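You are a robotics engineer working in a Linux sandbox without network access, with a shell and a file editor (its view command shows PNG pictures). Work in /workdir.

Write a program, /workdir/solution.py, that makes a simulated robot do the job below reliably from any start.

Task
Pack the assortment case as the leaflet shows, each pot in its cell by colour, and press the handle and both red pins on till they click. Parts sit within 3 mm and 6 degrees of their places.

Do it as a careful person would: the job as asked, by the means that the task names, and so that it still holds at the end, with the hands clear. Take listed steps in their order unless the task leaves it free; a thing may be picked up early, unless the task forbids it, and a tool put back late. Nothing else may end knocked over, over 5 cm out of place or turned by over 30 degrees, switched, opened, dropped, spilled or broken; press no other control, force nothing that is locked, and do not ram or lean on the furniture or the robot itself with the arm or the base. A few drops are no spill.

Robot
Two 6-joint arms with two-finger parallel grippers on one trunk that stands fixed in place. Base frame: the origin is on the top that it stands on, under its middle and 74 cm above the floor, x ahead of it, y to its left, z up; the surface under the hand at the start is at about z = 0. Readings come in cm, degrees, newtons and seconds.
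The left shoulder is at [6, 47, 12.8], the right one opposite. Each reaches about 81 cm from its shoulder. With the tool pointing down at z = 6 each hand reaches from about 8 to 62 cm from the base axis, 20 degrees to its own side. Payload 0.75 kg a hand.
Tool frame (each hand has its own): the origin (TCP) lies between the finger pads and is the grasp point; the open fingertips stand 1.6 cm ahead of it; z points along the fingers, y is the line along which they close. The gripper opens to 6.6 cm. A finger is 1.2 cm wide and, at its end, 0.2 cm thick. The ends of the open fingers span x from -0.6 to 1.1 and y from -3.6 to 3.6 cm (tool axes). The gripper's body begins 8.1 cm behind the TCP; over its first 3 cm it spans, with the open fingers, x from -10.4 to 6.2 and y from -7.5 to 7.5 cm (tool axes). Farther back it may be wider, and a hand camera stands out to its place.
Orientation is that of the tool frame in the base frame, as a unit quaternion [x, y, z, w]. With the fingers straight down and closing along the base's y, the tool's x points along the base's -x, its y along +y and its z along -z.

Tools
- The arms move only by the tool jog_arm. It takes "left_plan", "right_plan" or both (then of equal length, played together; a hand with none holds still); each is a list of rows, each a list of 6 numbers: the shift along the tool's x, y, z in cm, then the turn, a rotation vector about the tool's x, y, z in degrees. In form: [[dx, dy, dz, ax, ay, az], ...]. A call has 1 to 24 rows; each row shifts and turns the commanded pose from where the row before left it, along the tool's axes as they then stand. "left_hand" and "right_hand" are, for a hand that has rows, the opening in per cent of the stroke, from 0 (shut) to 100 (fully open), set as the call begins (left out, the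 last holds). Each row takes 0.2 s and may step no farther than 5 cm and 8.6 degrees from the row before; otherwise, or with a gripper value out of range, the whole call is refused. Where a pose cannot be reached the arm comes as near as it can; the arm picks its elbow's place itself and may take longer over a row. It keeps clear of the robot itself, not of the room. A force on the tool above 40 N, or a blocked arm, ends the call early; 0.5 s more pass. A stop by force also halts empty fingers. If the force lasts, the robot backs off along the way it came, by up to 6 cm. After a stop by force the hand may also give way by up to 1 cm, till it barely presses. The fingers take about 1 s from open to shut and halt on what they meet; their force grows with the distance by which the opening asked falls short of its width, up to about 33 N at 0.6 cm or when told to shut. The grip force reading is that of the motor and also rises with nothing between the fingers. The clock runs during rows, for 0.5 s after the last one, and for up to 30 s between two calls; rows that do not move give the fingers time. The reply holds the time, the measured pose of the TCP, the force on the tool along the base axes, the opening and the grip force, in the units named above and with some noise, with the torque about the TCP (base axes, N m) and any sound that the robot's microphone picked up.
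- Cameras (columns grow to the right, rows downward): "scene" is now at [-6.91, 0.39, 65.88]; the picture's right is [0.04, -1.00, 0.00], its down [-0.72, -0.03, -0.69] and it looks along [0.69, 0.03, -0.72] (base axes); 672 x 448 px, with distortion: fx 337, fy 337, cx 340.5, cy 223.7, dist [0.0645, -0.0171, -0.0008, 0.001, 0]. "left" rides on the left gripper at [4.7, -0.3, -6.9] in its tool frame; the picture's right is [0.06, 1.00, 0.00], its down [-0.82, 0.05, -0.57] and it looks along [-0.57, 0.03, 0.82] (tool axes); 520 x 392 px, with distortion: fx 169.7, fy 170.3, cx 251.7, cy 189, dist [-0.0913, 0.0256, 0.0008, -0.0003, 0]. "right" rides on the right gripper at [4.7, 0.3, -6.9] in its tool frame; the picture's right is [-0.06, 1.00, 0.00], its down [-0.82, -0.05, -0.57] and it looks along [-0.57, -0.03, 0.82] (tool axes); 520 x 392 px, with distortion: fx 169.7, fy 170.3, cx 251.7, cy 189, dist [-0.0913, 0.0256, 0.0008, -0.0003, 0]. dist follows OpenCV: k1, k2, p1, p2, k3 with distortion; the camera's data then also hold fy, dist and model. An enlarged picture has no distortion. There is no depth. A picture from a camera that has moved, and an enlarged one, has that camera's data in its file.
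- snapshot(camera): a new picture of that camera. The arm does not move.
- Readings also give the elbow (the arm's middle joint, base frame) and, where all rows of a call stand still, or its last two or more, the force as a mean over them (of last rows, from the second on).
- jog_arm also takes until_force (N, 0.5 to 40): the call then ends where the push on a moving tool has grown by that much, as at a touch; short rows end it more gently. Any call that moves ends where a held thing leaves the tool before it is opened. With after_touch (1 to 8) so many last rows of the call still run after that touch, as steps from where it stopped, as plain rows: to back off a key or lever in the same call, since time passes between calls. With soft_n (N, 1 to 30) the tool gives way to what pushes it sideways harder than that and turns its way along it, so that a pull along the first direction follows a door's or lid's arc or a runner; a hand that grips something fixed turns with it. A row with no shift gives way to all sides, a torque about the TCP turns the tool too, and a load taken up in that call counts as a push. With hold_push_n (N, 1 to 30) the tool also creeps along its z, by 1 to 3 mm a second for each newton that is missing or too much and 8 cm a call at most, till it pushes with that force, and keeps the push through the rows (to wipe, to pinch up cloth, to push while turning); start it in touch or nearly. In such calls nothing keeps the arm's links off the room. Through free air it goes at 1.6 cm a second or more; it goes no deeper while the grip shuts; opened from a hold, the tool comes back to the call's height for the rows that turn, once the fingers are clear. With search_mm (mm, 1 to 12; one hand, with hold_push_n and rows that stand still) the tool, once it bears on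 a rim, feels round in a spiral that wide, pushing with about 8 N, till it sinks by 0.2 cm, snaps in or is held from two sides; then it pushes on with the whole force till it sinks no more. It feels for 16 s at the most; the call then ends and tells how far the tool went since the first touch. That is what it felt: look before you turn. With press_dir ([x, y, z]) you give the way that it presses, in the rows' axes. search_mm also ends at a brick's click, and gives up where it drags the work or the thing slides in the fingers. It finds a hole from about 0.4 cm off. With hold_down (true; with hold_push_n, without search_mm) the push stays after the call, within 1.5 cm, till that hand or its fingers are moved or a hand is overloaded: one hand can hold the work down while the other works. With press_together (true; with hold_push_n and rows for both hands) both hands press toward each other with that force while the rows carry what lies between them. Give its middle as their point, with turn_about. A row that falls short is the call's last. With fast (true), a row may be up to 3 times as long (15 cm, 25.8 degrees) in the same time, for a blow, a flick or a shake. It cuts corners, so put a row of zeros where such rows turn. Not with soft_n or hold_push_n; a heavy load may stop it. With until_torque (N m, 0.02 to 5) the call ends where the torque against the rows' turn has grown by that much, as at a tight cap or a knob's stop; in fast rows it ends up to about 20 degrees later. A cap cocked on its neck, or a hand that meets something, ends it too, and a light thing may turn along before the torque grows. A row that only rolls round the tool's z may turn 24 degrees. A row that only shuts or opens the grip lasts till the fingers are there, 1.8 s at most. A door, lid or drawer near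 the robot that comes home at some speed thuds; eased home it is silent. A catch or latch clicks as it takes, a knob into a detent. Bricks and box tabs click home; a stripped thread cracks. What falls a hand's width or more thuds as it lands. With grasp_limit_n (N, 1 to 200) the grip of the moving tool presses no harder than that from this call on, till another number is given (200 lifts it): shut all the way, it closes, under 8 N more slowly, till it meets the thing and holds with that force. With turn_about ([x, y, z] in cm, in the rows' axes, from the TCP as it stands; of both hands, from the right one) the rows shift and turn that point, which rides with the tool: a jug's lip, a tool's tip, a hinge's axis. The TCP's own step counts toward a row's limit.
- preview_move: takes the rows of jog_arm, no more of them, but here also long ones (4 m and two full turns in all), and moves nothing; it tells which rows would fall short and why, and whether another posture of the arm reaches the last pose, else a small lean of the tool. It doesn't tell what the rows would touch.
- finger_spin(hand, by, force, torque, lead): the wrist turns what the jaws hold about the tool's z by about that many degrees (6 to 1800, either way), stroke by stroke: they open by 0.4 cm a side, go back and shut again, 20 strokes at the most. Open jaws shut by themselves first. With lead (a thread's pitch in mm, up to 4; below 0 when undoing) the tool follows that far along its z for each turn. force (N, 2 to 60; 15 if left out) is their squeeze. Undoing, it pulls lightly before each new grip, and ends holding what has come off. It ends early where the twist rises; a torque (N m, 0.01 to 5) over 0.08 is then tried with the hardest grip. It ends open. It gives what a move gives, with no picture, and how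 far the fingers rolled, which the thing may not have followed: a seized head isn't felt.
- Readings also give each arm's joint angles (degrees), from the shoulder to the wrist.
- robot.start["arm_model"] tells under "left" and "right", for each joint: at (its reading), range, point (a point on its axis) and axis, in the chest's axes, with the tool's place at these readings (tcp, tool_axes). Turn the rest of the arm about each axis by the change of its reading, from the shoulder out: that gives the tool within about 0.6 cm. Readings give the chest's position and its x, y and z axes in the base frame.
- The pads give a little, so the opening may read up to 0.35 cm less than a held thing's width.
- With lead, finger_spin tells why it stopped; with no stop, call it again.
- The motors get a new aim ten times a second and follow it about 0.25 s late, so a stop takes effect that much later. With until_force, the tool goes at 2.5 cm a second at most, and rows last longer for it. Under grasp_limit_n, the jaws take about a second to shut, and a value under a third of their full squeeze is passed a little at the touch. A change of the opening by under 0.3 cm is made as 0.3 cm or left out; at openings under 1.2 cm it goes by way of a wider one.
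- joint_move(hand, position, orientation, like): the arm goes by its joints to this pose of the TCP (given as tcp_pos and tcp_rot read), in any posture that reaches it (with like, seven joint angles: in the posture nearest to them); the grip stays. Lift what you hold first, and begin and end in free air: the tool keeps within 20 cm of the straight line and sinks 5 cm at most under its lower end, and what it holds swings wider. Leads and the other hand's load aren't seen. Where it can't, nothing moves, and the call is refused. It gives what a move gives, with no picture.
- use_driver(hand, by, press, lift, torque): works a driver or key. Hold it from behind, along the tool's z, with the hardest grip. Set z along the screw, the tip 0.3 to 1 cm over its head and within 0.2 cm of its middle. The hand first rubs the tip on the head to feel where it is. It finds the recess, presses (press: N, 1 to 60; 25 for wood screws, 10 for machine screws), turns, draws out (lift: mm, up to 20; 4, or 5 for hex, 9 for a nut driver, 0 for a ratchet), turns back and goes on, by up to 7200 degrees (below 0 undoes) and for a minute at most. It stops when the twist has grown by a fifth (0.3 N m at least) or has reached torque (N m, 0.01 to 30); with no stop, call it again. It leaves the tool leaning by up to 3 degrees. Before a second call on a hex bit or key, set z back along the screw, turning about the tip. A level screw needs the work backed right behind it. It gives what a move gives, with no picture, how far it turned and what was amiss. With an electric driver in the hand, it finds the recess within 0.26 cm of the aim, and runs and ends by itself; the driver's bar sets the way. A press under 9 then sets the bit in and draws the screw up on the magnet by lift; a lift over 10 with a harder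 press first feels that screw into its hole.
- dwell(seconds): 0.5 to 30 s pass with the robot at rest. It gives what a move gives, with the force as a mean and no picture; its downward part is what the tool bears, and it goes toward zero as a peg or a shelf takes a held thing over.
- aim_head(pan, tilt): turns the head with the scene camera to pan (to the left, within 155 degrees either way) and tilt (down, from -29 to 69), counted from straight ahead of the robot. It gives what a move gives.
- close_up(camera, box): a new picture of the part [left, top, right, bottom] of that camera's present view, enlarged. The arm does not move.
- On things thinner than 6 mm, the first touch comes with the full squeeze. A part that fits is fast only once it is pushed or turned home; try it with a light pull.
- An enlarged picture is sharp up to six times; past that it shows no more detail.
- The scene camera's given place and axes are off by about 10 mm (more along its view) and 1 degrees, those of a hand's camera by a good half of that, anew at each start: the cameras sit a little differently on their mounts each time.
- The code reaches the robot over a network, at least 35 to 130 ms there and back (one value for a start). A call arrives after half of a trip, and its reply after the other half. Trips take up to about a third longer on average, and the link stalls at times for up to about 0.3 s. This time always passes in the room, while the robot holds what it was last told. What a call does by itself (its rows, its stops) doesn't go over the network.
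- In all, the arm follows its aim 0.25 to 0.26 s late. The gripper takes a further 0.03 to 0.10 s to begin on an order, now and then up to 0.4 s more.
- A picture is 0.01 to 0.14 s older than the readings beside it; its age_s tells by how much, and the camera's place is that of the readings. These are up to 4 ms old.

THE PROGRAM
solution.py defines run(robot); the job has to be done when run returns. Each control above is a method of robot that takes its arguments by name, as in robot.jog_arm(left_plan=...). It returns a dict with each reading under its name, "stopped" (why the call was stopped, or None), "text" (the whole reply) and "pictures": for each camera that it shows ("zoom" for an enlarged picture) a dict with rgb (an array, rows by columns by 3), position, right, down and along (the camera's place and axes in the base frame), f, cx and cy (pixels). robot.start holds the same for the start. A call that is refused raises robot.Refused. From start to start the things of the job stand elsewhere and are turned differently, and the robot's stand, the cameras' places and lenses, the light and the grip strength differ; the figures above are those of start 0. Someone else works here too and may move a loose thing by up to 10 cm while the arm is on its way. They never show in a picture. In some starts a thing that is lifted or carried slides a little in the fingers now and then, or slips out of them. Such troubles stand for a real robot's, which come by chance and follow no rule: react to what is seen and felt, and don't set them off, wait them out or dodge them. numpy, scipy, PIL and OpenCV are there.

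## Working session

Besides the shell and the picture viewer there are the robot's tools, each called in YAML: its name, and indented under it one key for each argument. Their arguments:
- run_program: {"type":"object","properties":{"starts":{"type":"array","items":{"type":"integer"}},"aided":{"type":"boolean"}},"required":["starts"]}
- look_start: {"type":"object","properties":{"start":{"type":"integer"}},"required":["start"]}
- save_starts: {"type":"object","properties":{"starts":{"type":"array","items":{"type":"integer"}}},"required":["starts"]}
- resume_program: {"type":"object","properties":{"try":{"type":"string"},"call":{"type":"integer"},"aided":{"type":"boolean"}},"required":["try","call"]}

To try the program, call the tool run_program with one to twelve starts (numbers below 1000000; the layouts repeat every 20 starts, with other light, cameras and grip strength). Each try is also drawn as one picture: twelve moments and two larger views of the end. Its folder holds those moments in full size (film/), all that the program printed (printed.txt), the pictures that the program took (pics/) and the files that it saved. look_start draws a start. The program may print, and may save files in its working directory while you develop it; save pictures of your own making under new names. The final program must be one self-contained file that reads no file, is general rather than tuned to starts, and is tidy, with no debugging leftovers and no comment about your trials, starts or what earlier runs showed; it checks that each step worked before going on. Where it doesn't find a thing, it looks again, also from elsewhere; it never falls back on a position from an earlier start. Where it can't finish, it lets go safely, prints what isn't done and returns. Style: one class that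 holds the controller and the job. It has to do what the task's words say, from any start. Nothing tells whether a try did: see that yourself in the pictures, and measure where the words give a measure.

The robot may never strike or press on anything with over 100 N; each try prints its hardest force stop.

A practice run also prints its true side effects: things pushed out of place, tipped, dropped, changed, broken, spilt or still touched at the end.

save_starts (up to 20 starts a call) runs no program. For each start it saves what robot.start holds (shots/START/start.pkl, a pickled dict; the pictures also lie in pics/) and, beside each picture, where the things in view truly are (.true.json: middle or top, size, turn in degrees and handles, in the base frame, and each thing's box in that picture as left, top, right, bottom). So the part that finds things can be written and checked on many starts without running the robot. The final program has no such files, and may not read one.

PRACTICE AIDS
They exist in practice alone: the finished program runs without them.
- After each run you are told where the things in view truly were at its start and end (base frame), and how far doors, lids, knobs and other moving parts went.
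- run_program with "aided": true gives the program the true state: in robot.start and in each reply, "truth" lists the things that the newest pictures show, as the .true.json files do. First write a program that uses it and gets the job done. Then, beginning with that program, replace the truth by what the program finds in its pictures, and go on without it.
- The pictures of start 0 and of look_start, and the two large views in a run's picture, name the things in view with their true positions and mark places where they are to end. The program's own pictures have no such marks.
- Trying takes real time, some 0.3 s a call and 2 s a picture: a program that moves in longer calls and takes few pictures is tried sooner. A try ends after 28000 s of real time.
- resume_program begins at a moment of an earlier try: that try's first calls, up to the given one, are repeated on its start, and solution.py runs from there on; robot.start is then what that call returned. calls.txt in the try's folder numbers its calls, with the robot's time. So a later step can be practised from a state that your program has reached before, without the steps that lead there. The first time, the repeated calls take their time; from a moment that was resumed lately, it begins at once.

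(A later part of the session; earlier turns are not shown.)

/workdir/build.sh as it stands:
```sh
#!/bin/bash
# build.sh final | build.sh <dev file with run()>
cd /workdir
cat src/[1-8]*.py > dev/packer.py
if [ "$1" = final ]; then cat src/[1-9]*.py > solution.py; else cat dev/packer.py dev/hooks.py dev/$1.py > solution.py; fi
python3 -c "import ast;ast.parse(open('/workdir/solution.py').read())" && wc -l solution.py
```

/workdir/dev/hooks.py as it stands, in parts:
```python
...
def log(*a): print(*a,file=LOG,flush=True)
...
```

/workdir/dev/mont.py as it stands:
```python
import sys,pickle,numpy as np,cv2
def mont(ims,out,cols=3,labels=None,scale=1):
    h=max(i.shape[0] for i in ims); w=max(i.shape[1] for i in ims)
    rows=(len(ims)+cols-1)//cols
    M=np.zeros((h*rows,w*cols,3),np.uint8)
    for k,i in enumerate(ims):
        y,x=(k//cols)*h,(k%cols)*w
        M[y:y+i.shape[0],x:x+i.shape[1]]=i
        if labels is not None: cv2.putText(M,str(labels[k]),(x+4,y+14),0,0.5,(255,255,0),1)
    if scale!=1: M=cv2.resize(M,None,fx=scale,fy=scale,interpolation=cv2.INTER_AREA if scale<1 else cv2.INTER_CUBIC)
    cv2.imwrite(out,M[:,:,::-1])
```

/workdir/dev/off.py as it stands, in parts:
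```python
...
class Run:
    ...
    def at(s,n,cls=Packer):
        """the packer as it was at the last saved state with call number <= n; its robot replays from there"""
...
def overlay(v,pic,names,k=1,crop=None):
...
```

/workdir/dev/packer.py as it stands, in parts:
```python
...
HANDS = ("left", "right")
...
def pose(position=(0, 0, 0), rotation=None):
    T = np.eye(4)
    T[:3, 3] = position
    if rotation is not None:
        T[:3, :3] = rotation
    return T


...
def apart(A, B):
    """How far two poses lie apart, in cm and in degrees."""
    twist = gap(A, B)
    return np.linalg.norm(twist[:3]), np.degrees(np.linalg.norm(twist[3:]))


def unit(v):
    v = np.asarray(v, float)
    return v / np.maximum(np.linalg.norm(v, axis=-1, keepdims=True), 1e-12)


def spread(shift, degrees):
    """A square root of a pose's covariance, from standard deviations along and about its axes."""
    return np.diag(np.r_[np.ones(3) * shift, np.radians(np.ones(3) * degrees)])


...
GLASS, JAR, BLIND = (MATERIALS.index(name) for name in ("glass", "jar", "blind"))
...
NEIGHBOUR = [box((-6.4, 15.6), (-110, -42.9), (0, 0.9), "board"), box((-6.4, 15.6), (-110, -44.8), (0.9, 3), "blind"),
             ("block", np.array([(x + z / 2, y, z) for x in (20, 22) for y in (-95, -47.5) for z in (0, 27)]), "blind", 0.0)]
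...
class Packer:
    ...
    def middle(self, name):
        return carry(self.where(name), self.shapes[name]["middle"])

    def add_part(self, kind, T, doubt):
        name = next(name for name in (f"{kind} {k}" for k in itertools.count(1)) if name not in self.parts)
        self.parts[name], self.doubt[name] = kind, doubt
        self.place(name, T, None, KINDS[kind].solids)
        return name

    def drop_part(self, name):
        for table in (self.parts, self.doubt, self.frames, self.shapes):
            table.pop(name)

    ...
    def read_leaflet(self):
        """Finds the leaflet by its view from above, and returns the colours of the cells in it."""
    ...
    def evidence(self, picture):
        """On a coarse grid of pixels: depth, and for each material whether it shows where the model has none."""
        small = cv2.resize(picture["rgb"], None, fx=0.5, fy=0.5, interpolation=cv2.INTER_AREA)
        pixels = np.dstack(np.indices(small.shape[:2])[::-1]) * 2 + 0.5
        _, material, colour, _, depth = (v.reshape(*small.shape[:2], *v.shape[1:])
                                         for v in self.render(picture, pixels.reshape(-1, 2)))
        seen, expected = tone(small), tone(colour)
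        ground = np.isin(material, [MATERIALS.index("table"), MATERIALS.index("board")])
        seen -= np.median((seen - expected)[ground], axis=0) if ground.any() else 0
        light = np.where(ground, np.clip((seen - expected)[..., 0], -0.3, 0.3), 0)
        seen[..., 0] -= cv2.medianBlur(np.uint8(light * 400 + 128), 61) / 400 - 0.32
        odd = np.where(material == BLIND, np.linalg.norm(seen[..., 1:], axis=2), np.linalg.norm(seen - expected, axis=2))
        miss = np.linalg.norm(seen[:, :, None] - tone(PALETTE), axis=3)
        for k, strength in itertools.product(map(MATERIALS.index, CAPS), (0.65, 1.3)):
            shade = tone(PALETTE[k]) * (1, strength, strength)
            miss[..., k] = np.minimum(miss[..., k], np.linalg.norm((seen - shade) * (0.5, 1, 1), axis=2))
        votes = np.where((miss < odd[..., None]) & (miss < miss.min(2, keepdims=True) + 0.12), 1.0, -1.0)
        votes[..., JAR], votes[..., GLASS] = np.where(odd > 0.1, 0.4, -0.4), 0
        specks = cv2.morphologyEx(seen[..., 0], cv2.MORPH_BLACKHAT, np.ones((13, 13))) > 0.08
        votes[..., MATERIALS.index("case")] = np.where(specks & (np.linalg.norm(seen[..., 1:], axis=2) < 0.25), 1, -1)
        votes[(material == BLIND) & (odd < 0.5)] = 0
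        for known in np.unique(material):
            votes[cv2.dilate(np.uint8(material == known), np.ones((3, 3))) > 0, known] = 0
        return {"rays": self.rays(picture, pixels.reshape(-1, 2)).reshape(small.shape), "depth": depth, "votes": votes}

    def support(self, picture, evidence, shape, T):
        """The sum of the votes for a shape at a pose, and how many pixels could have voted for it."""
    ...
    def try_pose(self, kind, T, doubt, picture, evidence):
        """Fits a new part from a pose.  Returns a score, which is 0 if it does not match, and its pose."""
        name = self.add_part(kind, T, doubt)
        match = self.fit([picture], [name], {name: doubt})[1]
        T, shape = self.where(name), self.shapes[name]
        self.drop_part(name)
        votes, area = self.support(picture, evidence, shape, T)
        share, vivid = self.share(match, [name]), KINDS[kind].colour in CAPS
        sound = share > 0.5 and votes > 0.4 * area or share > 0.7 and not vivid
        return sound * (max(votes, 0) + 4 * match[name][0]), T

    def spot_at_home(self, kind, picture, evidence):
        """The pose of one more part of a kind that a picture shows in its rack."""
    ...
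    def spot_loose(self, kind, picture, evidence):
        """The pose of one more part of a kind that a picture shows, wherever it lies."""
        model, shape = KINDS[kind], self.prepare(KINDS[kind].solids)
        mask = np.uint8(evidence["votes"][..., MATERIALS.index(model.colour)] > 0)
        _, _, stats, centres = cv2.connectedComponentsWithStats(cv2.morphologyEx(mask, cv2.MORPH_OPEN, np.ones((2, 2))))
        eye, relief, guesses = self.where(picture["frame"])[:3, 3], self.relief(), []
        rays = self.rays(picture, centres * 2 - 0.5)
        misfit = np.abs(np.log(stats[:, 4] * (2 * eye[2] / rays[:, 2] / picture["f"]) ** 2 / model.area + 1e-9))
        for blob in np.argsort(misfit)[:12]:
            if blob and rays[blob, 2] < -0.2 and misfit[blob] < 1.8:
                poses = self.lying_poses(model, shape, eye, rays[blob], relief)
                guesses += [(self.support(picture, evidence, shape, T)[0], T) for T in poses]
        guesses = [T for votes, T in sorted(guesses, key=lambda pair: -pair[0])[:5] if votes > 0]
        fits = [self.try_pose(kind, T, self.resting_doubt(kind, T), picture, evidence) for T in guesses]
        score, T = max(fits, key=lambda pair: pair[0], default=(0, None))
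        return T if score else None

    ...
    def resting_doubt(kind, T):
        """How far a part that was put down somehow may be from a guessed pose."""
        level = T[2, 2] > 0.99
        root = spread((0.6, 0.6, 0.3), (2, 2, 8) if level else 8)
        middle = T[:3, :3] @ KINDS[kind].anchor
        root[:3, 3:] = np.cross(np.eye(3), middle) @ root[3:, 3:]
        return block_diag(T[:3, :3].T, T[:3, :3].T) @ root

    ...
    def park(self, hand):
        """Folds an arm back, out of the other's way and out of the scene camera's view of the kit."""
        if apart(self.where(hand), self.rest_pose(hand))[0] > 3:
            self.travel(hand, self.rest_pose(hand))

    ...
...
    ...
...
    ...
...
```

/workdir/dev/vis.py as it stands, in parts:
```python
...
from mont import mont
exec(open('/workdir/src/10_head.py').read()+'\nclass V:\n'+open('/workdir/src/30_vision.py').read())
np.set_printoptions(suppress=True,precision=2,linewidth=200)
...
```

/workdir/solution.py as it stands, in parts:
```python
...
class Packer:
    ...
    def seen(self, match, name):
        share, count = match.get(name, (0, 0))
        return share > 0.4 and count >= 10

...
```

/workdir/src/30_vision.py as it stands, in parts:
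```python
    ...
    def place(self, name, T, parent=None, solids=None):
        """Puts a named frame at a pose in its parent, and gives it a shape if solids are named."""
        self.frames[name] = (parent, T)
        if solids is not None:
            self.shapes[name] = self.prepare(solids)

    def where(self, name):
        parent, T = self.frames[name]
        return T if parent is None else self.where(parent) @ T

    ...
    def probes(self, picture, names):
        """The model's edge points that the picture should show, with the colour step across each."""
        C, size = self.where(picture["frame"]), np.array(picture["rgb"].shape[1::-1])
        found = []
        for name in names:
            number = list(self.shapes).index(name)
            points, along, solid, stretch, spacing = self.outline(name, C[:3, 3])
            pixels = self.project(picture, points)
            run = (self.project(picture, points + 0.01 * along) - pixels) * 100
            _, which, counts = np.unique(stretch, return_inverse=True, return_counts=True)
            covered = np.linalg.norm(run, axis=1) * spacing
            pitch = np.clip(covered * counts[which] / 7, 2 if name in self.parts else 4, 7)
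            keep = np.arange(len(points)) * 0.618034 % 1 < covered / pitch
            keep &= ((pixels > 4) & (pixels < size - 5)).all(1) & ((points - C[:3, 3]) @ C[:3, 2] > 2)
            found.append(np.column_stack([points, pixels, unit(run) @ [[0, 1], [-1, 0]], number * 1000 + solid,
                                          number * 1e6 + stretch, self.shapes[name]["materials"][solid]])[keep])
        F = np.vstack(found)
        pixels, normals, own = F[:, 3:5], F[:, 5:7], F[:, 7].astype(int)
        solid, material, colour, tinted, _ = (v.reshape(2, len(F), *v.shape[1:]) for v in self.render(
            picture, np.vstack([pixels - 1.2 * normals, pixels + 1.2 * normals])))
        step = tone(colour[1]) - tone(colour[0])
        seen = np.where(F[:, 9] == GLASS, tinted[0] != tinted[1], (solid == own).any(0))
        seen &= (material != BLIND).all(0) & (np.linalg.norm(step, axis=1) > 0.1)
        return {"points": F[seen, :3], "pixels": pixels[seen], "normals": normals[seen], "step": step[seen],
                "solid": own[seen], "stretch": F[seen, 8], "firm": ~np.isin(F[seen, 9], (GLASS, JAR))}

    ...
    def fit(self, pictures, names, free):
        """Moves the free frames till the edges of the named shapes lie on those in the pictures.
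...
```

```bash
                moves = [gap(here, self.true_chain(hand, self.q[hand] + 1e-4 * e)[2]) / 1e-4 for e in np.eye(6)[3:]]
                slopes = block_diag(here[:3, :3], here[:3, :3]) @ np.transpose(moves)
                goal = self.q[hand] + np.r_[0, 0, 0, np.linalg.lstsq(slopes * weights[:, None], error * weights, None)[0]]
            self.follow(hand, [goal])
            tolerance *= 1.15

    def bear_down(self, hand, q, newtons):
        """Makes the pads push straight down at about the joint angles q."""
        ahead = self.torques(hand, q, -newtons * Z) / STIFFNESS
        return self.follow(hand, [q + ahead * share for share in (0.7, 0.85, 1, 1)], free=False)

    def relax(self, hand):
        """Takes the strain off the arm where it stands."""
        for _ in range(2):
            self.follow(hand, [self.q[hand]], free=False)

'''+s[j:]
open('src/20_arm.py','w').write(s)

s=open('src/50_plan.py').read()
i=s.index('    def strain('); j=s.index('    def travel(')
s=s[:i]+'''    @staticmethod
    def strain(q, reserve=0):
        """What it costs an arm to take rows of joint angles: more near its limits, and inf beyond."""
        margin = np.degrees(np.minimum(q - JOINT_LIMITS[0], JOINT_LIMITS[1] - q)) - reserve
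        cost = 0.5 * np.exp(-np.maximum(margin, 0) / 8).sum(-1) + 0.08 * q[..., 3] ** 2 + 0.02 * q[..., 5] ** 2
        return np.where(margin.min(-1) > 0, cost, np.inf)

    def arm_shapes(self):
        return [name for name in self.shapes if name.startswith(HANDS) and not name.endswith("stand")]

    @staticmethod
    def spins(turns):
        return hinge(2, np.arange(turns) * 2 * np.pi / turns, 0)

    def site_costs(self, hand, name, T, holds, gape):
        """For each grasp, the best tool pose on a part that has the pose T, and what that costs."""
        turns, ignore = KINDS[self.parts[name]].turns, [name] + self.arm_shapes()
        poses = T @ self.spins(turns) @ np.array([hold.pose for hold in holds])[:, None]
        q, tilt = self.joints_for(hand, poses), np.degrees(np.arccos(np.clip(-poses[..., 2, 2], -1, 1)))
        slack = -3 if name in self.held.values() and len(holds) == 1 else 0
        cost = self.strain(q, slack) + self.strain(self.joints_for(hand, backed(poses, 5)), slack) + (tilt / 30) ** 2
        cost[tilt > 65] = np.inf
        for k, hold in enumerate(holds):
            fit, extra = np.flatnonzero(cost[k] < cost[k].min() + 2.5), np.full(turns, np.inf)
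            if len(fit):
                room = self.clearance(hand, q[k, fit], hold.width + gape, ignore)
                extra[fit] = np.where(room > -0.2, 2 * np.maximum(0.8 - room, 0) ** 2 + 20 * np.maximum(-room, 0), np.inf)
            cost[k] += extra
        return poses[np.arange(len(holds)), cost.argmin(1)], cost.min(1)

    def spare_site(self, name):
        """A free place in front of the board, in reach of both hands, where a part can be stood."""
        middle = self.where("base")[1, 3]
        spots = np.array([(x, middle + y, 2.5) for y in (0, -6, 6, -12, 12) for x in (-12, -15)])
        ring = [(x, y, 0) for x in (-2.5, 0, 2.5) for y in (-5, 0, 5)]
        room = [self.distance(spot + ring, ["table", name] + self.arm_shapes()).min() for spot in spots]
        return Site("table", pose(spots[np.argmax(np.minimum(room, 2))] * (1, 1, 0)))

    def endings(self, hand, name, holds, sites):
        """For each grasp, what it costs to put a part down at the best of some sites, and that site."""
        best = [(np.inf, None, False)] * len(holds)
        for (frame, T), onward in sites:
            poses, costs = self.site_costs(hand, name, self.where(frame) @ T, holds, 0.7)
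            for k, hold in enumerate(holds):
                if costs[k] + hold.cost + onward < best[k][0] and (hold.final or onward):
                    turned = inverse(self.where(frame)) @ poses[k] @ inverse(hold.pose)
                    best[k] = costs[k] + hold.cost + onward, Site(frame, turned), not onward
        return best

    def route(self, name, site):
        """The best way to get a part to a site: directly, from hand to hand, or by a spare place."""
        kind, sites, starts = KINDS[self.parts[name]], [(site, 0)], {}
        for hand in HANDS:
            if self.held[hand] == name:
                hold = self.grasp[hand]._replace(pose=inverse(self.frames[name][1]))
                starts[hand] = [hold], [None], np.zeros(1)
            elif name not in self.held.values():
                starts[hand] = kind.grasps, *self.site_costs(hand, name, self.where(name), kind.grasps, GAPE)

        def direct():
            return min((Route(costs[k] + cost, hand, holds[k], picks[k], None, *ending)
                        for hand, (holds, picks, costs) in starts.items()
                        for k, (cost, *ending) in enumerate(self.endings(hand, name, holds, sites))),
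                       key=lambda route: route.cost)

        best = direct()
        if best.cost > DETOUR and self.parts[name].endswith(("pot", "handle")) and "lid" not in name:
            spare = self.spare_site(name)
            onward = min(np.min(self.site_costs(hand, name, spare.pose, kind.grasps, GAPE)[1] + [
                ending[0] for ending in self.endings(hand, name, kind.grasps, sites)]) for hand in HANDS)
            sites.append((spare, DETOUR + onward))
            best = direct()
        for hand, (holds, picks, costs) in starts.items():
            if costs.min() + DETOUR < best.cost and "lid" not in name:
                best = self.passing_route(name, hand, holds, picks, costs, sites, best)
        if not np.isfinite(best.cost):
            raise Trouble(f"the {name} is out of reach")
        return best

    def passing_route(self, name, giver, holds, picks, costs, sites, best):
        """A route with a meeting of the hands above the free table, if one beats the best so far."""
        kind, taker = KINDS[self.parts[name]], HANDS[giver == "left"]
        endings = self.endings(taker, name, kind.grasps, sites)
        takes = [(hold._replace(pose=spin @ hold.pose), ending) for hold, ending in zip(kind.grasps, endings)
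                 if ending[0] + costs.min() + DETOUR < best.cost for spin in self.spins(min(kind.turns, 12))]
        gives = np.flatnonzero(np.isfinite(costs))
        if not takes:
            return best
        meetings = np.tile(np.eye(4), (4000, 1, 1))
        meetings[:, :3, :3] = Rotation.from_quat(self.random.normal(size=(4000, 4))).as_matrix()
        meetings[:, :3, 3] = self.random.uniform((15, -10, 12), (27, 10, 19), (4000, 3)) - meetings[:, :3, :3] @ kind.anchor

        def effort(hand, tool):
            T = meetings @ tool
            return (self.strain(self.solve(hand, T), 5) + 0.5 * (1 + T[:, 2, 2]) ** 2).astype(np.float32)

        taking = np.array([effort(taker, hold.pose) + effort(taker, hold.pose @ pose(-9 * Z)) for hold, _ in takes])
        options = []
        for k in gives:
            efforts = effort(giver, holds[k].pose) + taking / 2
            for (hold, ending), row in zip(takes, efforts):
                if np.linalg.norm((hold.pose - holds[k].pose) @ (0, 0, -11, 1)) > 16:
                    options += [(costs[k] + DETOUR + row[m] + ending[0], k, hold, self.where("base") @ meetings[m])
                                for m in np.argpartition(row, 2)[:2]]
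        for cost, k, hold, T in sorted(options, key=lambda option: option[0])[:1500]:
            if cost < best.cost and self.can_meet(name, giver, holds[k], taker, hold, T):
                return Route(cost, giver, holds[k], picks[k], (T, hold), None, False)
        return best

    def can_meet(self, name, giver, given, taker, taken, T):
        """Whether both hands have room to hold a part at pose T, and to come and go."""
        saved, room = (self.q[giver], self.opening[giver]), np.inf
        for back in (0, 6):
            self.q[giver] = self.joints_for(giver, T @ given.pose @ pose(-back * Z))
            self.opening[giver] = given.width + GAPE
            self.draw_arm(giver)
            ways = T @ taken.pose @ np.array([pose(-far * Z) for far in ((0,) if back else (0, 3, 9))])
            room = min(room, self.clearance(taker, self.joints_for(taker, ways), taken.width + GAPE, [name]).min())
            if room > 0.2:
                own = self.clearance(giver, self.q[giver][None], given.width, [name] + self.arm_shapes())[0]
                room = min(room, own - 1, 1 - self.strain(self.q[giver]) / 10)
            if room <= 0.2:
                break
        self.q[giver], self.opening[giver] = saved
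        self.draw_arm(giver)
        return room > 0.2

    def viewpoint(self, hand, T, distance=8):
        """A tool pose from which the hand's camera sees a frame's origin, from its x side if it can."""
        leans = [np.eye(3)] + [about(about(Z, way) @ X, tilt) for way in range(0, 360, 45) for tilt in (15, 30)]
        poses = np.array([pose(T[:3, 3], lean @ about(Z, yaw) @ DOWN) @ pose((0.4 * distance, 0, -distance))
                          for lean in leans for yaw in range(0, 360, 30)])
        q, sight = self.joints_for(hand, poses), unit((poses @ self.mount[hand])[:, :3, 3] - T[:3, 3])
        cost = self.strain(q) + 0.3 * np.linalg.norm(q - self.q[hand], axis=1) + 3 * (1 + poses[:, 2, 2])
        cost += 6 * np.maximum(0.5 - np.abs(sight @ T[:3, 0]), 0)
        for k in np.argsort(cost)[:np.isfinite(cost).sum()]:
            if self.clearance(hand, q[k:k + 1], FULL_OPENING)[0] > 1.2:
                return poses[k]
        raise Trouble("there is no place to look from")

'''+s[j:]
s=s.replace('''            if load and self.rides_on(name, load):
                edges = self.shapes[name]["edges"][::6, :3]
                points = carry(inverse(self.where(hand)) @ self.where(name), edges)
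                balls = np.vstack([balls, np.column_stack([points, np.zeros(len(points))])])
''','XXX').replace('''        for name in self.shapes:
XXX''','''        if load:
            points = carry(self.frames[load][1], self.shapes[load]["edges"][::6, :3])
            balls = np.vstack([balls, np.column_stack([points, np.zeros(len(points))])])
''')
open('src/50_plan.py','w').write(s)
s=open('src/10_head.py').read()
s=s.replace('FULL_OPENING = 6.6\n','FULL_OPENING = 6.6\nGAPE = 1.6    # how much wider than a part the fingers come down on it\nDETOUR = 4.0  # what a change of grasp costs, next to awkward postures\n')
open('src/10_head.py','w').write(s)
E
cat > src/60_hands.py <<'E'

    # ------------------------------------------------------------------ taking, passing and releasing parts

    def attach(self, name, parent):
        T = self.where(name)
        self.place(name, T if parent is None else inverse(self.where(parent)) @ T, parent)

    def loosen(self, name, shift, degrees, point=None):
        """Allows for a part to have shifted, and turned about a point of it."""
        root = spread(shift, degrees)
        root[:3, 3:] = np.cross(np.eye(3), self.shapes[name]["middle"] if point is None else point) @ root[3:, 3:]
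        self.doubt[name] = widen(self.doubt[name], root)

    def find_again(self, hand, name, also=(), scene=True, point=None):
        """Looks at a part, twice and with a wider search if need be.  Returns whether it is there."""
        if name in self.look(hand, [name, *also], scene):
            return True
        self.loosen(name, 0.5, 9, point)
        return name in self.look(hand, [name, *also], True)

    def lose(self, name):
        """Forgets a part that is not where it should be, so that it will be searched for."""
        self.held = {hand: None if held == name else held for hand, held in self.held.items()}
        self.seated.pop(name, None)
        self.drop_part(name)
        raise Trouble(f"the {name} is not where it should be")

    def holding(self, hand):
        """Whether the fingers are held apart by about the width of the part."""
        width = self.grasp[hand].width
        return max(width - 0.6, 0.06) < self.opening[hand] < width + 0.5

    def watch(self, hand, also=(), scene=True):
        """Checks that the hand still has its part, and finds how it sits in the fingers now."""
        name = self.held[hand]
        pads = carry(inverse(self.frames[name][1]), PAD)
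        self.loosen(name, 0.1, 1.5, pads)
        if not self.holding(hand) or not self.find_again(hand, name, also, scene, pads):
            self.lose(name)

    def close_in(self, hand, name, grasp, aim, approach):
        """Brings the open fingers round a part, steering by its picture, and shuts them."""
        self.glide(hand, approach(self.where(name) @ aim, 1.8))
        if not self.find_again(hand, name, scene=False):
            self.lose(name)
        self.glide(hand, self.where(name) @ aim, 0.7)
        self.settle(hand, self.where(name) @ aim, 0.2)
        if apart(self.where(hand), self.where(name) @ aim)[0] > 0.6:
            raise Trouble(f"the fingers do not get round the {name}")
        self.grasp[hand] = grasp
        self.grip(hand, 0)
        if not self.holding(hand):
            self.grip(hand, grasp.width + GAPE)
            self.loosen(name, 0.5, 8)
            raise Trouble(f"the fingers missed the {name}")

    def take(self, hand, name, grasp, T):
        """Picks up a part with the tool at about pose T."""
        self.park(HANDS[hand == "left"])
        aim = inverse(self.where(name)) @ T
        self.travel(hand, backed(T, 5), grasp.width + GAPE)
        self.loosen(name, 0.15, 1.5)
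        if not self.find_again(hand, name, scene=np.linalg.norm(self.doubt[name][:3]) > 0.6):
            self.lose(name)
        far, angle = apart(T, self.where(name) @ aim)
        if far > 0.8 or angle > 8:
            return
        self.close_in(hand, name, grasp, aim, backed)
        self.attach(name, hand)
        self.held[hand] = name
        self.seated.pop(name, None)
        self.glide(hand, raised(self.where(hand), 3.5), free=False)
        self.loosen(name, 0.15, 3)
        self.watch(hand)

    def hand_over(self, giver, name, T, grasp):
        """Holds a part at pose T for the other hand to take with a grasp."""
        taker = HANDS[giver == "left"]

        def drawn_back(tool, distance):
            return tool @ pose(-distance * Z)

        self.travel(giver, T @ inverse(self.frames[name][1]))
        self.watch(giver)
        self.travel(taker, drawn_back(self.where(name) @ grasp.pose, 9), grasp.width + GAPE)
        self.look(taker)
        self.glide(taker, drawn_back(self.where(name) @ grasp.pose, 4.5))
        self.loosen(name, 0.2, 1)
        if not self.find_again(taker, name, scene=False):
            self.glide(taker, drawn_back(self.where(taker), 5))
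            raise Trouble(f"the {taker} hand does not see the {name}")
        try:
            self.close_in(taker, name, grasp, grasp.pose, drawn_back)
        except Trouble:
            self.glide(taker, drawn_back(self.where(taker), 7), free=False)
            raise
        self.attach(name, taker)
        self.held[giver], self.held[taker] = None, name
        self.grip(giver, self.grasp[giver].width + GAPE)
        self.glide(giver, drawn_back(self.where(giver), 6))
        self.park(giver)
        self.loosen(name, 0.2, 3)
        self.watch(taker)

    def release(self, hand, frame):
        """Lets go of the held part, which then belongs to a frame, and draws the hand back."""
        name = self.held[hand]
        self.relax(hand)
        self.attach(name, frame)
        self.held[hand] = None
        self.grip(hand, self.opening[hand] + 0.9)
        self.glide(hand, backed(self.where(hand), 4), 0.7, free=False)
        self.loosen(name, 0.2, 3)

    def fetch(self, name, site):
        """Gets a part into a hand that can fit it at a site.  Returns the hand, and the site turned to suit it."""
        for _ in range(8):
            route = self.route(name, site)
            if self.held[route.hand] != name:
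                self.take(route.hand, name, route.grasp, route.pick)
            elif route.meeting:
                self.hand_over(route.hand, name, *route.meeting)
            elif route.final:
                return route.hand, route.site
            else:
                self.stand(route.hand, route.site, 3)
        raise Trouble(f"no grasp serves for the {name}")

    # ------------------------------------------------------------------ fitting parts

    def aim(self, hand, site, height=0.0):
        """The tool pose that has the held part at a height above a site."""
        return raised(self.where(site.frame) @ site.pose, height) @ inverse(self.frames[self.held[hand]][1])

    def misfit(self, name, site):
        """How far a part's foot is across from a site and above it, and by how many degrees it leans."""
        D = inverse(self.where(site.frame) @ site.pose) @ self.where(name)
        return np.hypot(D[0, 3], D[1, 3]), D[2, 3], np.degrees(np.arccos(np.clip(D[2, 2], -1, 1)))

    def arrive(self, hand, site, height, also=()):
        """Carries the held part to a height above a site."""
        self.travel(hand, self.aim(hand, site, height))
        self.watch(hand, also)

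    def line_up(self, hand, site, height, tolerance=0.07, also=()):
        """Holds the part at a height right above a site, as the pictures show it."""
        self.glide(hand, self.aim(hand, site, height), 0.7)
        for _ in range(3):
            before = self.aim(hand, site, height)
            self.watch(hand, also)
            self.settle(hand, self.aim(hand, site, height), tolerance)
            if apart(before, self.aim(hand, site, height))[0] < 0.25:
                break

    def lower(self, hand, site, most=8):
        """Lowers the held part till it is down or bears some newtons.  Returns how high it still is."""
        name = self.held[hand]
        T = raised(self.where(hand), -self.misfit(name, site)[1])
        self.glide(hand, raised(T, -0.1), 0.3, free=False)
        for newtons in range(2, most + 1, 3):
            if self.misfit(name, site)[1] < 0.04:
                break
            self.bear_down(hand, self.joints_for(hand, T), newtons)
        return self.misfit(name, site)[1]

    def stand(self, hand, site, height):
        """Stands the held part on a site, coming down from a height."""
        name = self.held[hand]
        self.arrive(hand, site, height)
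        self.line_up(hand, site, 0.5, 0.08 if site.frame == "case" else 0.3)
        if self.lower(hand, site, 5) > 0.35:
            raise Trouble(f"the {name} does not go down")
        self.release(hand, site.frame)
        if not self.find_again(hand, name):
            self.lose(name)

    def fit_pot(self, hand, site):
        name = self.held[hand]
        self.stand(hand, site, 5.8)
        across, height, lean = self.misfit(name, site)
        if across > 0.2 or height > 0.25 or lean > 4:
            raise Trouble(f"the {name} stands askew in its cell")

    def fit_divider(self, hand, site):
        """Puts the far end of a divider into its slot first, and slides it to the wall before levelling it."""
        name = self.held[hand]
        half, depth = self.shapes[name]["half"][1], RIM - FLOOR
        way = -np.sign(carry(inverse(self.frames[name][1]), PAD)[1])

        def slanted(drop, slide):
            return Site(site.frame, site.pose @ pose(way * slide * Y, about(X, -way * np.degrees(drop / half))))

        self.arrive(hand, slanted(0.45, -0.12), depth + 2.5)
        self.line_up(hand, slanted(0.45, -0.12), depth + 0.45 + 0.45)
        for drop, slide, height in ((0.45, -0.12, depth - 0.25), (0.45, 0.25, depth - 0.25), (0.3, 0.2, depth - 1), (0, 0, 1)):
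            self.glide(hand, self.aim(hand, slanted(drop, slide), height), 0.3, free=False)
            if self.misfit(name, site)[1] > height + 0.5:
                raise Trouble(f"the {name} does not enter its slots")
        if self.lower(hand, site) > 0.3:
            raise Trouble(f"the {name} does not go down")
        self.release(hand, site.frame)
        self.inspect(hand, name)
        across, height, lean = self.misfit(name, site)
        if across > 0.3 or height > 0.2 or abs(self.where(name)[2, 1]) * half > 0.25:
            raise Trouble(f"the {name} sits askew")

    def inspect(self, hand, name):
        """Looks at a part from its side."""
        self.travel(hand, self.viewpoint(hand, self.where(name) @ pose(self.shapes[name]["middle"])), FULL_OPENING)
        self.loosen(name, 0.2, 4)
        if not self.find_again(hand, name):
            self.lose(name)

    def press_home(self, hand, site, also=()):
        """Presses the held part down, harder and harder, till it clicks."""
        name, self.clicked = self.held[hand], False
        self.lower(hand, site, 5)
        for newtons in (9, 14, 19, 24, 29, 33):
            if self.clicked or not self.bear_down(hand, self.joints_for(hand, raised(
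                    self.where(hand), -max(self.misfit(name, site)[1], 0))) * 0.5 + 0.5 * self.q[hand], newtons):
                break
        self.relax(hand)
        self.watch(hand, also)
        if not self.clicked:
            raise Trouble(f"the {name} does not click")

    def fit_handle(self, hand, site):
        name, lid = self.held[hand], site.frame
        self.arrive(hand, site, 3.5, [lid])
        if not self.find_again(hand, lid):
            self.lose(lid)
        self.line_up(hand, site, 1.3, also=[lid])
        self.press_home(hand, site)
        self.glide(hand, raised(self.where(hand), 2.5), 0.5, free=False)
        if lid in self.look(hand, [lid], True):
            raise Trouble("the handle does not hold on the lid")
        T = self.where(name) @ pose(-3.6 * Z)
        for part in (name, lid):
            self.drop_part(part)
        self.kit.subtract(["handle", "lid"])
        self.kit["lid with handle"] += 1
        self.held[hand] = self.add_part("lid with handle", T, spread(0.1, 1))
        self.attach(self.held[hand], hand)
        self.watch(hand)

    def fit_lid(self, hand, site):
        name = self.held[hand]
        self.arrive(hand, site, 4.2)
        self.line_up(hand, site, RIM - LUG + 0.5)
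        if self.lower(hand, site) > 0.25:
            raise Trouble("the lid does not go down")
        self.release(hand, site.frame)
        self.inspect(hand, name)
        across, height, lean = self.misfit(name, site)
        if across > 0.25 or height > 0.2 or lean > 1.5:
            raise Trouble("the lid sits askew")

    def fit_pin(self, hand, site):
        name = self.held[hand]
        self.arrive(hand, site, 5)
        self.line_up(hand, site, 1.9 + 0.4)
        self.press_home(hand, site)
        self.release(hand, site.frame)
        if not self.find_again(hand, name):
            self.lose(name)
        across, height, lean = self.misfit(name, site)
        if across > 0.3 or height > 0.25 or lean > 5:
            raise Trouble(f"the {name} sits askew")
E
cat > src/70_job.py <<'E'

    # ------------------------------------------------------------------ the job

    def get_ready(self):
        """Finds the kit, reads the leaflet and learns the errors of cameras and arms.  Returns the colours."""
        for hand in HANDS:
            self.park(hand)
        self.note(self.robot.aim_head(pan=0, tilt=55))
        self.find_kit()
        self.sharpen_scene_camera()
        colours = self.read_leaflet()
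        self.kit.update(["long divider"] + 3 * ["short divider"] + [f"{colour} pot" for colour in colours])
        self.kit.update(["pin", "pin", "handle", "lid"])
        self.search()
        for hand, s in zip(HANDS, (1, -1)):
            self.travel(hand, pose((0, s * 14, 20), about(Z, -s * 45) @ DOWN))
            self.find_camera_mount(hand)
            self.grip(hand, FULL_OPENING)
            self.look(hand)
            for point, yaw, tilt in (((4, s * 24, 14), 40, 0), ((2, s * 12, 14), -100, 20), ((0, s * 18, 16), 0, -25)):
                self.travel(hand, pose(point, about(Z, s * yaw) @ about(Y, tilt) @ DOWN))
                self.look(hand)
            self.park(hand)
        return colours

    def choose(self, kind, site):
        """A part of a kind that is not yet fitted: one in a hand, else the one nearest to the site."""
        for searched in (False, True):
            names = [name for name in self.parts if self.parts[name] == kind and name not in self.seated]
            if names:
                point = (self.where(site.frame) @ site.pose)[:3, 3]
                return min(names, key=lambda name: np.linalg.norm(self.middle(name) - point) * (name not in self.held.values()))
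            if not searched:
                self.search(kind)
        raise Trouble(f"no {kind} can be found")

    def recover(self):
        """Gets the hands up and away from the work after a step went wrong."""
        for hand in HANDS:
            if self.where(hand)[2, 3] < 13:
                self.relax(hand)
                self.glide(hand, backed(self.where(hand), 3.5), 0.6, free=False)

    def install(self, kind, site, fit):
        """Fits one part of a kind at a site, trying again when something goes wrong."""
        for _ in range(8):
            try:
                target = Site(self.choose("lid", site), site.pose) if kind == "handle" else site
                name = self.choose(kind, target)
                fit(*self.fetch(name, target))
                self.seated[name] = site
                return
            except Trouble as trouble:
                self.report(trouble)
                self.recover()
        raise Trouble(f"the {kind} could not be fitted")

    def report(self, trouble):
        print(f"Trying again: {trouble}.")

    def steps(self, colours):
        steps = [("long divider", Site("case", pose(FLOOR * Z)), self.fit_divider)]
        steps += [("short divider", Site("case", pose((0, y, FLOOR), ACROSS)), self.fit_divider) for y in (-CELL, 0, CELL)]
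        steps += [(f"{colour} pot", Site("case", T), self.fit_pot) for colour, T in zip(colours, CELLS)]
        steps += [("handle", Site("case", pose(3.6 * Z)), self.fit_handle),
                  ("lid with handle", Site("case", pose(LUG * Z)), self.fit_lid)]
        return steps + [("pin", Site("case", pose((0, s * PIN_HOLE, LUG + 0.5 - 1.9))), self.fit_pin) for s in (1, -1)]
E
python3 - <<'E'
s=open('/workdir/dev/hooks.py').read()
s=s.replace("'lid':'clear case lid',","'lid':'clear case lid','lid with handle':'clear case lid',")
s=s.replace("c=s.middle(name); t=","c=s.middle(name) if 'with' not in name else carry(s.where(name),2.25*Z); t=")
i=s.index("    def look(s"); j=s.index("    def glide(")
s=s[:i]+'''    def fit(s,*a,**k):
        r=super().fit(*a,**k); s.match=r[1]; return r
    def look(s,hand,parts=(),scene=False,**k):
        s.states.append((s.robot.n,(hand,parts,scene),s.state())); T=s.where(hand); t=time.process_time()
        seen=super().look(hand,parts,scene,**k); m=s.match; marks=[n for n in m if n not in parts]
        log(s.robot.n,'look',hand,'at',s.where(hand)[:3,3],'corr %.2f %.2f'%apart(T,s.where(hand)),'marks',sum(m[n] for n in marks),'cpu %.1f'%(time.process_time()-t))
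        for n in parts: log('     ',n,m.get(n),'' if n in seen else 'UNSEEN',s.err(n))
        for p in s.pics[-1-bool(scene):]: s.draw(p,list(m),' '.join(parts))
        return seen
    def settle(s,hand,T,*a):
        n=s.robot.n; e=s.where(hand)[:3,3]-T[:3,3]; super().settle(hand,T,*a); log(s.robot.n,'settle',s.robot.n-n,'from',e,'to',s.where(hand)[:3,3]-T[:3,3],'%.2f'%apart(s.where(hand),T)[1])
    def bear_down(s,hand,q,n):
        T=s.where(hand); r=super().bear_down(hand,q,n); log(s.robot.n,'bear',n,'moved',s.where(hand)[:3,3]-T[:3,3],'F',s.reply[hand+'_force'],'w',s.opening[hand],'CLICK'*s.clicked); return r
    def route(s,name,site):
        t=time.process_time(); s.states.append((s.robot.n,('route',name,site),s.state())); r=super().route(name,site)
        log('ROUTE',name,'%.2f'%r.cost,r.hand,carry(r.grasp.pose,PAD),r.grasp.pose[:3,2],'meet' if r.meeting else 'final' if r.final else 'spare','cpu %.1f'%(time.process_time()-t))
        if r.meeting: log('   meet at',r.meeting[0][:3,3],'giver z',(r.meeting[0]@r.grasp.pose)[:3,2],'taker z',(r.meeting[0]@r.meeting[1].pose)[:3,2],carry(r.meeting[1].pose,PAD),r.meeting[1].pose[:3,2])
        return r
    def misfit(s,name,site):
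        r=super().misfit(name,site)
        if name not in s.held.values(): log('   misfit',name,np.array(r))
        return r
    def lower(s,hand,site,*a):
        r=super().lower(hand,site,*a); log(s.robot.n,'lowered to',np.array(s.misfit(s.held[hand],site))); return r
    def gather(s,pics):
        old=set(s.parts); s.states.append((s.robot.n,'gather',s.state())); t=time.process_time(); super().gather(pics)
        log(s.robot.n,'gather: missing',s.missing(),'cpu %.1f'%(time.process_time()-t))
        for n in s.parts:
            if n not in old and np.linalg.norm(s.doubt[n][:3])>.3: log('     new',n,s.err(n))
    def report(s,t): log(s.robot.n,'!!!! TROUBLE',t); print(s.robot.n,'TROUBLE',t)
    def install(s,kind,site,fit):
        log('=====',kind,site.pose[:3,3],'call',s.robot.n,'t',s.robot.t); super().install(kind,site,fit)
'''+s[j:]
open('/workdir/dev/hooks.py','w').write(s)
s=open('/tmp/s.py').read()
i=s.index("    for kind,n in")
s=s[:i]+'''    p.kit.update({'long divider':1,'short divider':3,'red pot':2,'yellow pot':2,'green pot':2,'blue pot':2,'pin':2,'handle':1,'lid':1})
    t=time.time()
    def nearest(cam,pt,w): return min(pics,key=lambda q:np.linalg.norm(p.project(q,pt)-(336,224)))
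    p.picture=nearest; p.gather(pics); print('   missing',p.missing(),'t %.1f'%(time.time()-t))
    for name,kind in p.parts.items():
        c=p.middle(name); T=p.where(name)
        x=min([x for x in truth if x['name']==NAMES[kind]],key=lambda x:np.linalg.norm(np.array(x['centre'])-O-c)); e=c-(np.array(x['centre'])-O)
        tilt=np.degrees(np.arccos(min(T[2,2],1)))
        if np.linalg.norm(e)>.25 or abs(tilt-x['tilt'])>3 or x['tilt']>5: print('  ',name,c,'err',e,'tilt %.0f/%d'%(tilt,x['tilt']))
'''
s=s.replace("print(s,p.read_leaflet(),p.where('leaflet')[:3,3])","p.read_leaflet(); print(s)")
open('/tmp/s.py','w').write(s)
E
cat src/[1-8]*.py > dev/packer.py; time python3 /tmp/s.py 1 2 3 5 7 8 9 14 | cut -c1-110
```

```text
1
   missing ['lid'] t 11.8
   handle 1 [-4.66 32.49  1.7 ] err [-0.06 -0.01 -0.  ] tilt 87/90
   red pot 2 [ 22.88 -34.73   1.61] err [ 0.08 -0.03  0.01] tilt 92/88
2
   missing [] t 4.0
   handle 1 [-9.19 29.2   1.47] err [ 0.11  0.2  -0.33] tilt 180/180
   red pot 1 [  1.03 -40.05   2.23] err [-0.27  0.15  0.23] tilt 84/78
   red pot 2 [ 14.65 -39.67   1.74] err [-0.15  0.03  0.14] tilt 91/88
3
   missing [] t 5.1
   handle 1 [-8.77 18.85  1.24] err [ 0.13  0.15 -0.16] tilt 81/82
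   red pot 1 [ -1.93 -35.91   3.19] err [ 0.17 -0.11 -0.21] tilt 1/0
   blue pot 2 [  7.38 -36.12   3.12] err [ 0.18 -0.22 -0.28] tilt 2/0
5
   missing [] t 3.7
   handle 1 [-7.66 19.9   1.27] err [ 0.04  0.2  -0.23] tilt 100/118
7
   missing [] t 2.8
   handle 1 [-7.58 25.18  1.39] err [ 0.12  0.08 -0.31] tilt 87/90
   red pot 2 [ 11.68 -40.1    2.25] err [-0.22  0.3   0.25] tilt 84/78
8
   missing [] t 10.8
   handle 1 [-4.01 27.15  1.6 ] err [-0.01  0.05 -0.1 ] tilt 89/90
   lid 1 [  4.68 -38.25   5.27] err [ -9.52 -37.25   2.07] tilt 2/0
   red pot 2 [ 10.01 -39.64   1.48] err [ 0.21 -0.14 -0.12] tilt 91/88
9
   missing ['blue pot'] t 4.2
   handle 1 [-4.7  28.49  1.48] err [ 0.2   0.19 -0.22] tilt 86/90
   red pot 2 [  4.18 -40.68   1.45] err [ 0.38 -0.38 -0.55] tilt 79/78
14
   missing [] t 3.4
   handle 1 [-2.23 31.49  1.18] err [ 0.27  0.39 -0.52] tilt 88/90
   red pot 2 [  9.63 -38.66   1.55] err [ 0.03 -0.06 -0.05] tilt 91/88
   green pot 2 [ 23.2  -23.53   1.79] err [-0.2   0.07  0.19] tilt 90/88
real	0m47.260s
user	1m3.720s
sys	0m1.645s
```

```bash
cd /workdir; sed -i 's/"firm": ~np.isin(F\[seen, 9\], (GLASS, JAR))}/"firm": F[seen, 10] > 0}/' src/30_vision.py; python3 - <<'E'
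s=open('/workdir/src/30_vision.py').read()
s=s.replace('''            found.append(np.column_stack([points, pixels, unit(run) @ [[0, 1], [-1, 0]], number * 1000 + solid,
                                          number * 1e6 + stretch, self.shapes[name]["materials"][solid]])[keep])
''','''            material = self.shapes[name]["materials"][solid]
            firm = ~np.isin(material, (GLASS, JAR)) | (solid < len(self.shapes[name]["planes"]))
            found.append(np.column_stack([points, pixels, unit(run) @ [[0, 1], [-1, 0]], number * 1000 + solid,
                                          number * 1e6 + stretch, material, firm])[keep])
''')
open('/workdir/src/30_vision.py','w').write(s)
E
cat src/[1-8]*.py > dev/packer.py; cat > /tmp/s2.py <<'E'
import sys; sys.path.insert(0,'/workdir/dev')
from off import *
ims=[]
class P(Packer):
    def try_pose(s,kind,T,d,pic,ev):
        n=s.add_part(kind,T,d); m=s.fit([pic],[n],{n:d})[1]; F=s.where(n); sh=s.shapes[n]; im=overlay(s,pic,[n],2,(s.middle(n),400,260)); s.drop_part(n)
        r=super().try_pose(kind,T,d,pic,ev); print('  ',kind,T[:3,3],F[:3,3],m[n],np.array(s.support(pic,ev,sh,F)),r[0]); s.ims.append(im); return r
for s,kind,pi in ((1,'lid',0),(2,'lid',1),(7,'lid',1),(9,'lid',1),(8,'lid',1),(9,'blue pot',1)):
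    r=Run('008_start%d'%s); p=r.at(99,P); p.ims=[]; ks=sorted(r.files); p.robot.k=ks[6]-1; p.read_leaflet(); p.place('neighbour',pose(),None,NEIGHBOUR)
    pic=r.pic(p,ks[4+pi]) if kind!='lid' else r.pic(p,ks[2]); ev=p.evidence(pic); print(s)
    T=p.spot_at_home(kind,pic,ev)
    if kind!='lid': p.add_part(kind,T,spread(.1,1)); ev=p.evidence(pic); T=None; p.ims=[]
    if T is None: p.spot_loose(kind,pic,ev)
    ims+=p.ims[:3]
mont(ims,'/tmp/a.png',3,scale=1)
E
python3 /tmp/s2.py
```

```text
1
   lid [12.8  0.   0.9] [12.84  0.01  0.88] [127 201] [ 15. 121.] 0.0
   lid [18.23 18.3   0.9 ] [18.04 18.38  0.93] [ 8 86] [40. 86.] 0.0
   lid [19.46 18.08  0.9 ] [19.61 18.08  0.91] [ 2 60] [ 24. 103.] 0.0
   lid [19.78 18.1   0.9 ] [19.9  18.03  0.9 ] [ 0 50] [ 27. 104.] 0.0
   lid [20.09 18.14  0.9 ] [21.94 18.41  1.2 ] [ 2 11] [14. 38.] 0.0
   lid [20.39 18.21  0.9 ] [21.74 18.52  1.1 ] [ 3 17] [23. 43.] 0.0
2
   lid [12.8  0.   0.9] [12.84  0.02  0.86] [142 201] [ 74. 108.] 642.0
7
   lid [12.8  0.   0.9] [12.82  0.01  0.9 ] [188 200] [ 78. 118.] 830.0
9
   lid [12.8  0.   0.9] [12.87  0.01  0.86] [146 199] [ 98. 118.] 682.0
8
   lid [12.8  0.   0.9] [12.8   0.14  0.9 ] [ 55 199] [-116.  116.] 0
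   lid [14.17 -1.07  0.9 ] [14.24 -1.    0.88] [168 192] [ 66. 118.] 738.0
   lid [14.21 -1.08  0.9 ] [14.24 -1.    0.88] [175 191] [ 66. 118.] 766.0
   lid [13.9  -1.07  0.9 ] [14.24 -1.    0.88] [175 191] [ 66. 118.] 766.0
   lid [13.86 -1.06  0.9 ] [14.24 -1.    0.88] [168 192] [ 67. 119.] 739.0
   lid [16.49 -0.23  0.9 ] [17.32  0.11  1.08] [42 94] [ 36. 113.] 0.0
9
   blue pot [  7.8 -24.5   1.1] [  7.82 -24.54   1.1 ] [52 54] [316.4 302. ] 524.4
   blue pot [  7.39 -44.58   2.39] [  8.71 -45.74   3.38] [16 49] [ 66.2 135. ] 0.0
   blue pot [  8.29 -45.27   2.4 ] [ 10.37 -45.74   3.32] [22 47] [ 88. 180.] 0.0
   blue pot [  7.13 -44.28   2.07] [  6.95 -44.65   2.46] [ 9 50] [ 70.4 138. ] 0.0
   blue pot [  6.97 -43.88   2.03] [  7.09 -44.97   2.29] [ 4 44] [ 79.8 141. ] 0.0
   blue pot [  6.94 -43.75   1.43] [  6.76 -44.77   1.49] [ 7 33] [ 45.2 142. ] 0.0
```

View /tmp/a.png

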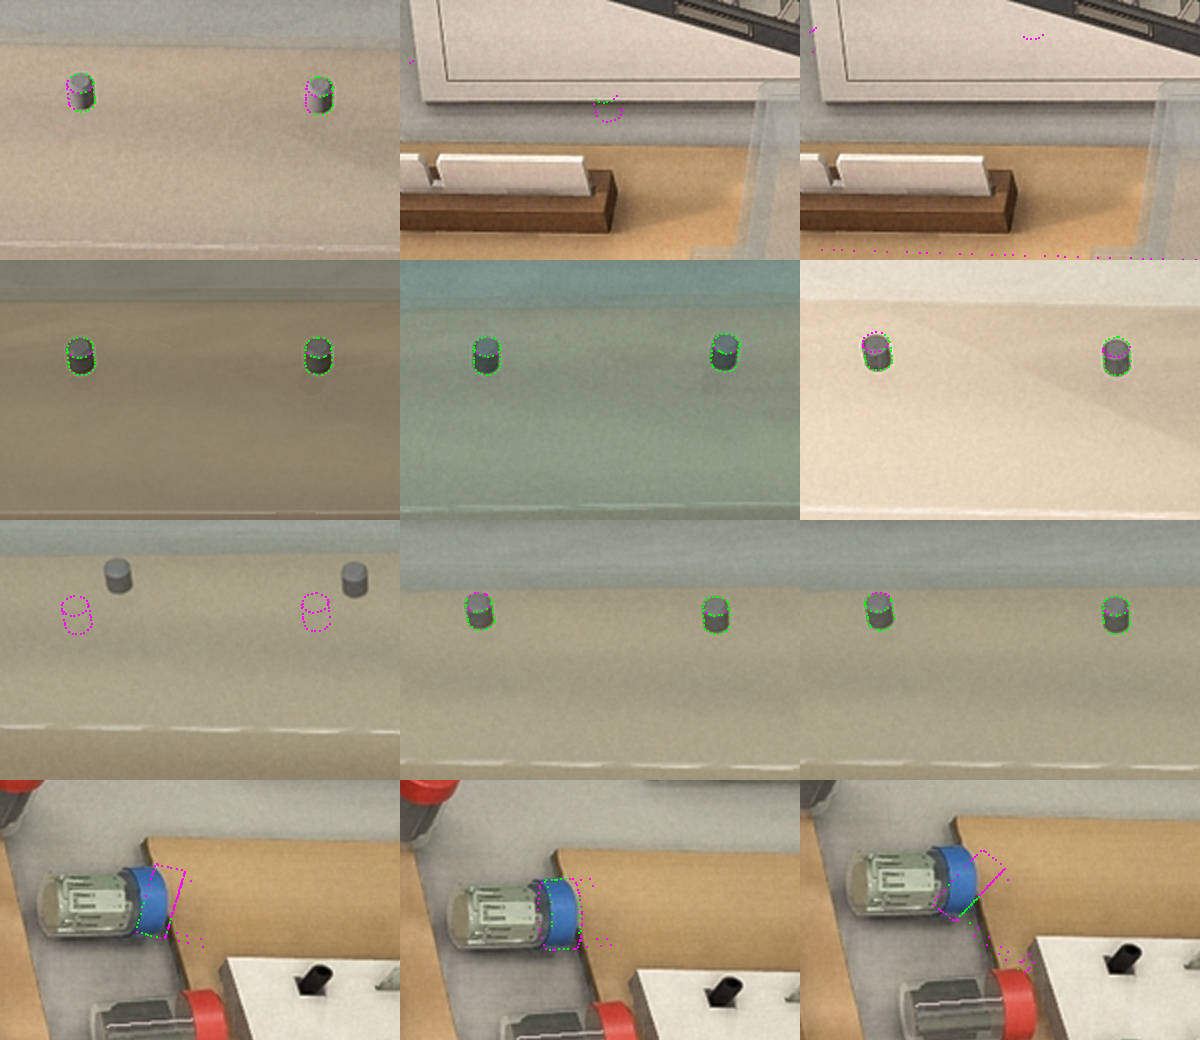

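```bash
cd /workdir; python3 - <<'E'
s=open('/workdir/src/45_search.py').read()
s=s.replace('''        votes[..., JAR], votes[..., GLASS] = np.where(odd > 0.1, 0.4, -0.4), 0
''','''        grain = cv2.morphologyEx(seen[..., 0], cv2.MORPH_GRADIENT, np.ones((3, 3)))
        votes[..., JAR], votes[..., GLASS] = np.where(np.maximum(odd, grain * 1.5) > 0.1, 0.5, -0.5), 0
''')
s=s.replace('share > 0.7 and not vivid','share > 0.58 and not vivid')
s=s.replace('''        guesses = [T for votes, T in sorted(guesses, key=lambda pair: -pair[0])[:5] if votes > 0]
        fits = [self.try_pose(kind, T, self.resting_doubt(kind, T), picture, evidence) for T in guesses]
''','''        distinct = []
        for votes, T in sorted(guesses, key=lambda pair: -pair[0]):
            if votes > 0 and len(distinct) < 8 and all(np.any(np.array(apart(T, other)) > (3, 20)) for other in distinct):
                distinct.append(T)
        fits = [self.try_pose(kind, T, self.resting_doubt(kind, T), picture, evidence) for T in distinct]
''')
open('/workdir/src/45_search.py','w').write(s)
E
cat src/[1-8]*.py > dev/packer.py; time python3 /tmp/s.py 1 2 3 5 7 8 9 14 | cut -c1-110 | grep -v handle
cat > dev/e3.py <<'E'
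def trial(p):
    colours=p.get_ready(); log(colours)
    for kind,site,fit in p.steps(colours)[PART]:
        try: p.install(kind,site,fit)
        except Trouble as t: log('GAVE UP',t); print('GAVE UP',t); return
    for h in HANDS: p.park(h)
PART=slice(12,None)
E
./build.sh e3
```

```text
1
   missing [] t 2.8
   red pot 2 [ 22.66 -34.74   1.72] err [-0.14 -0.04  0.12] tilt 91/88
2
   missing [] t 3.8
   red pot 1 [  1.03 -40.06   2.23] err [-0.27  0.14  0.23] tilt 84/78
   red pot 2 [ 14.3  -39.38   2.15] err [-0.5   0.32  0.55] tilt 91/88
3
   missing [] t 5.1
   red pot 1 [ -1.93 -35.91   3.19] err [ 0.17 -0.11 -0.21] tilt 1/0
   blue pot 2 [  7.38 -36.12   3.1 ] err [ 0.18 -0.22 -0.3 ] tilt 2/0
5
   missing [] t 3.6
7
   missing [] t 2.7
   red pot 2 [ 11.67 -40.3    2.2 ] err [-0.23  0.1   0.2 ] tilt 83/78
8
   missing [] t 10.6
   red pot 2 [  9.5  -39.24   2.14] err [-0.3   0.26  0.54] tilt 93/88
9
   missing [] t 5.9
   red pot 2 [  4.17 -40.68   1.48] err [ 0.37 -0.38 -0.52] tilt 79/78
   blue pot 2 [ 11.25 -39.59   1.53] err [ 0.15 -0.09 -0.07] tilt 90/88
14
   missing [] t 4.1
   red pot 2 [  9.39 -38.38   2.05] err [-0.21  0.22  0.45] tilt 92/88
   green pot 2 [ 22.96 -23.45   2.01] err [-0.44  0.15  0.41] tilt 91/88
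1697 solution.py
real	0m40.090s
user	0m56.208s
sys	0m1.676s
```

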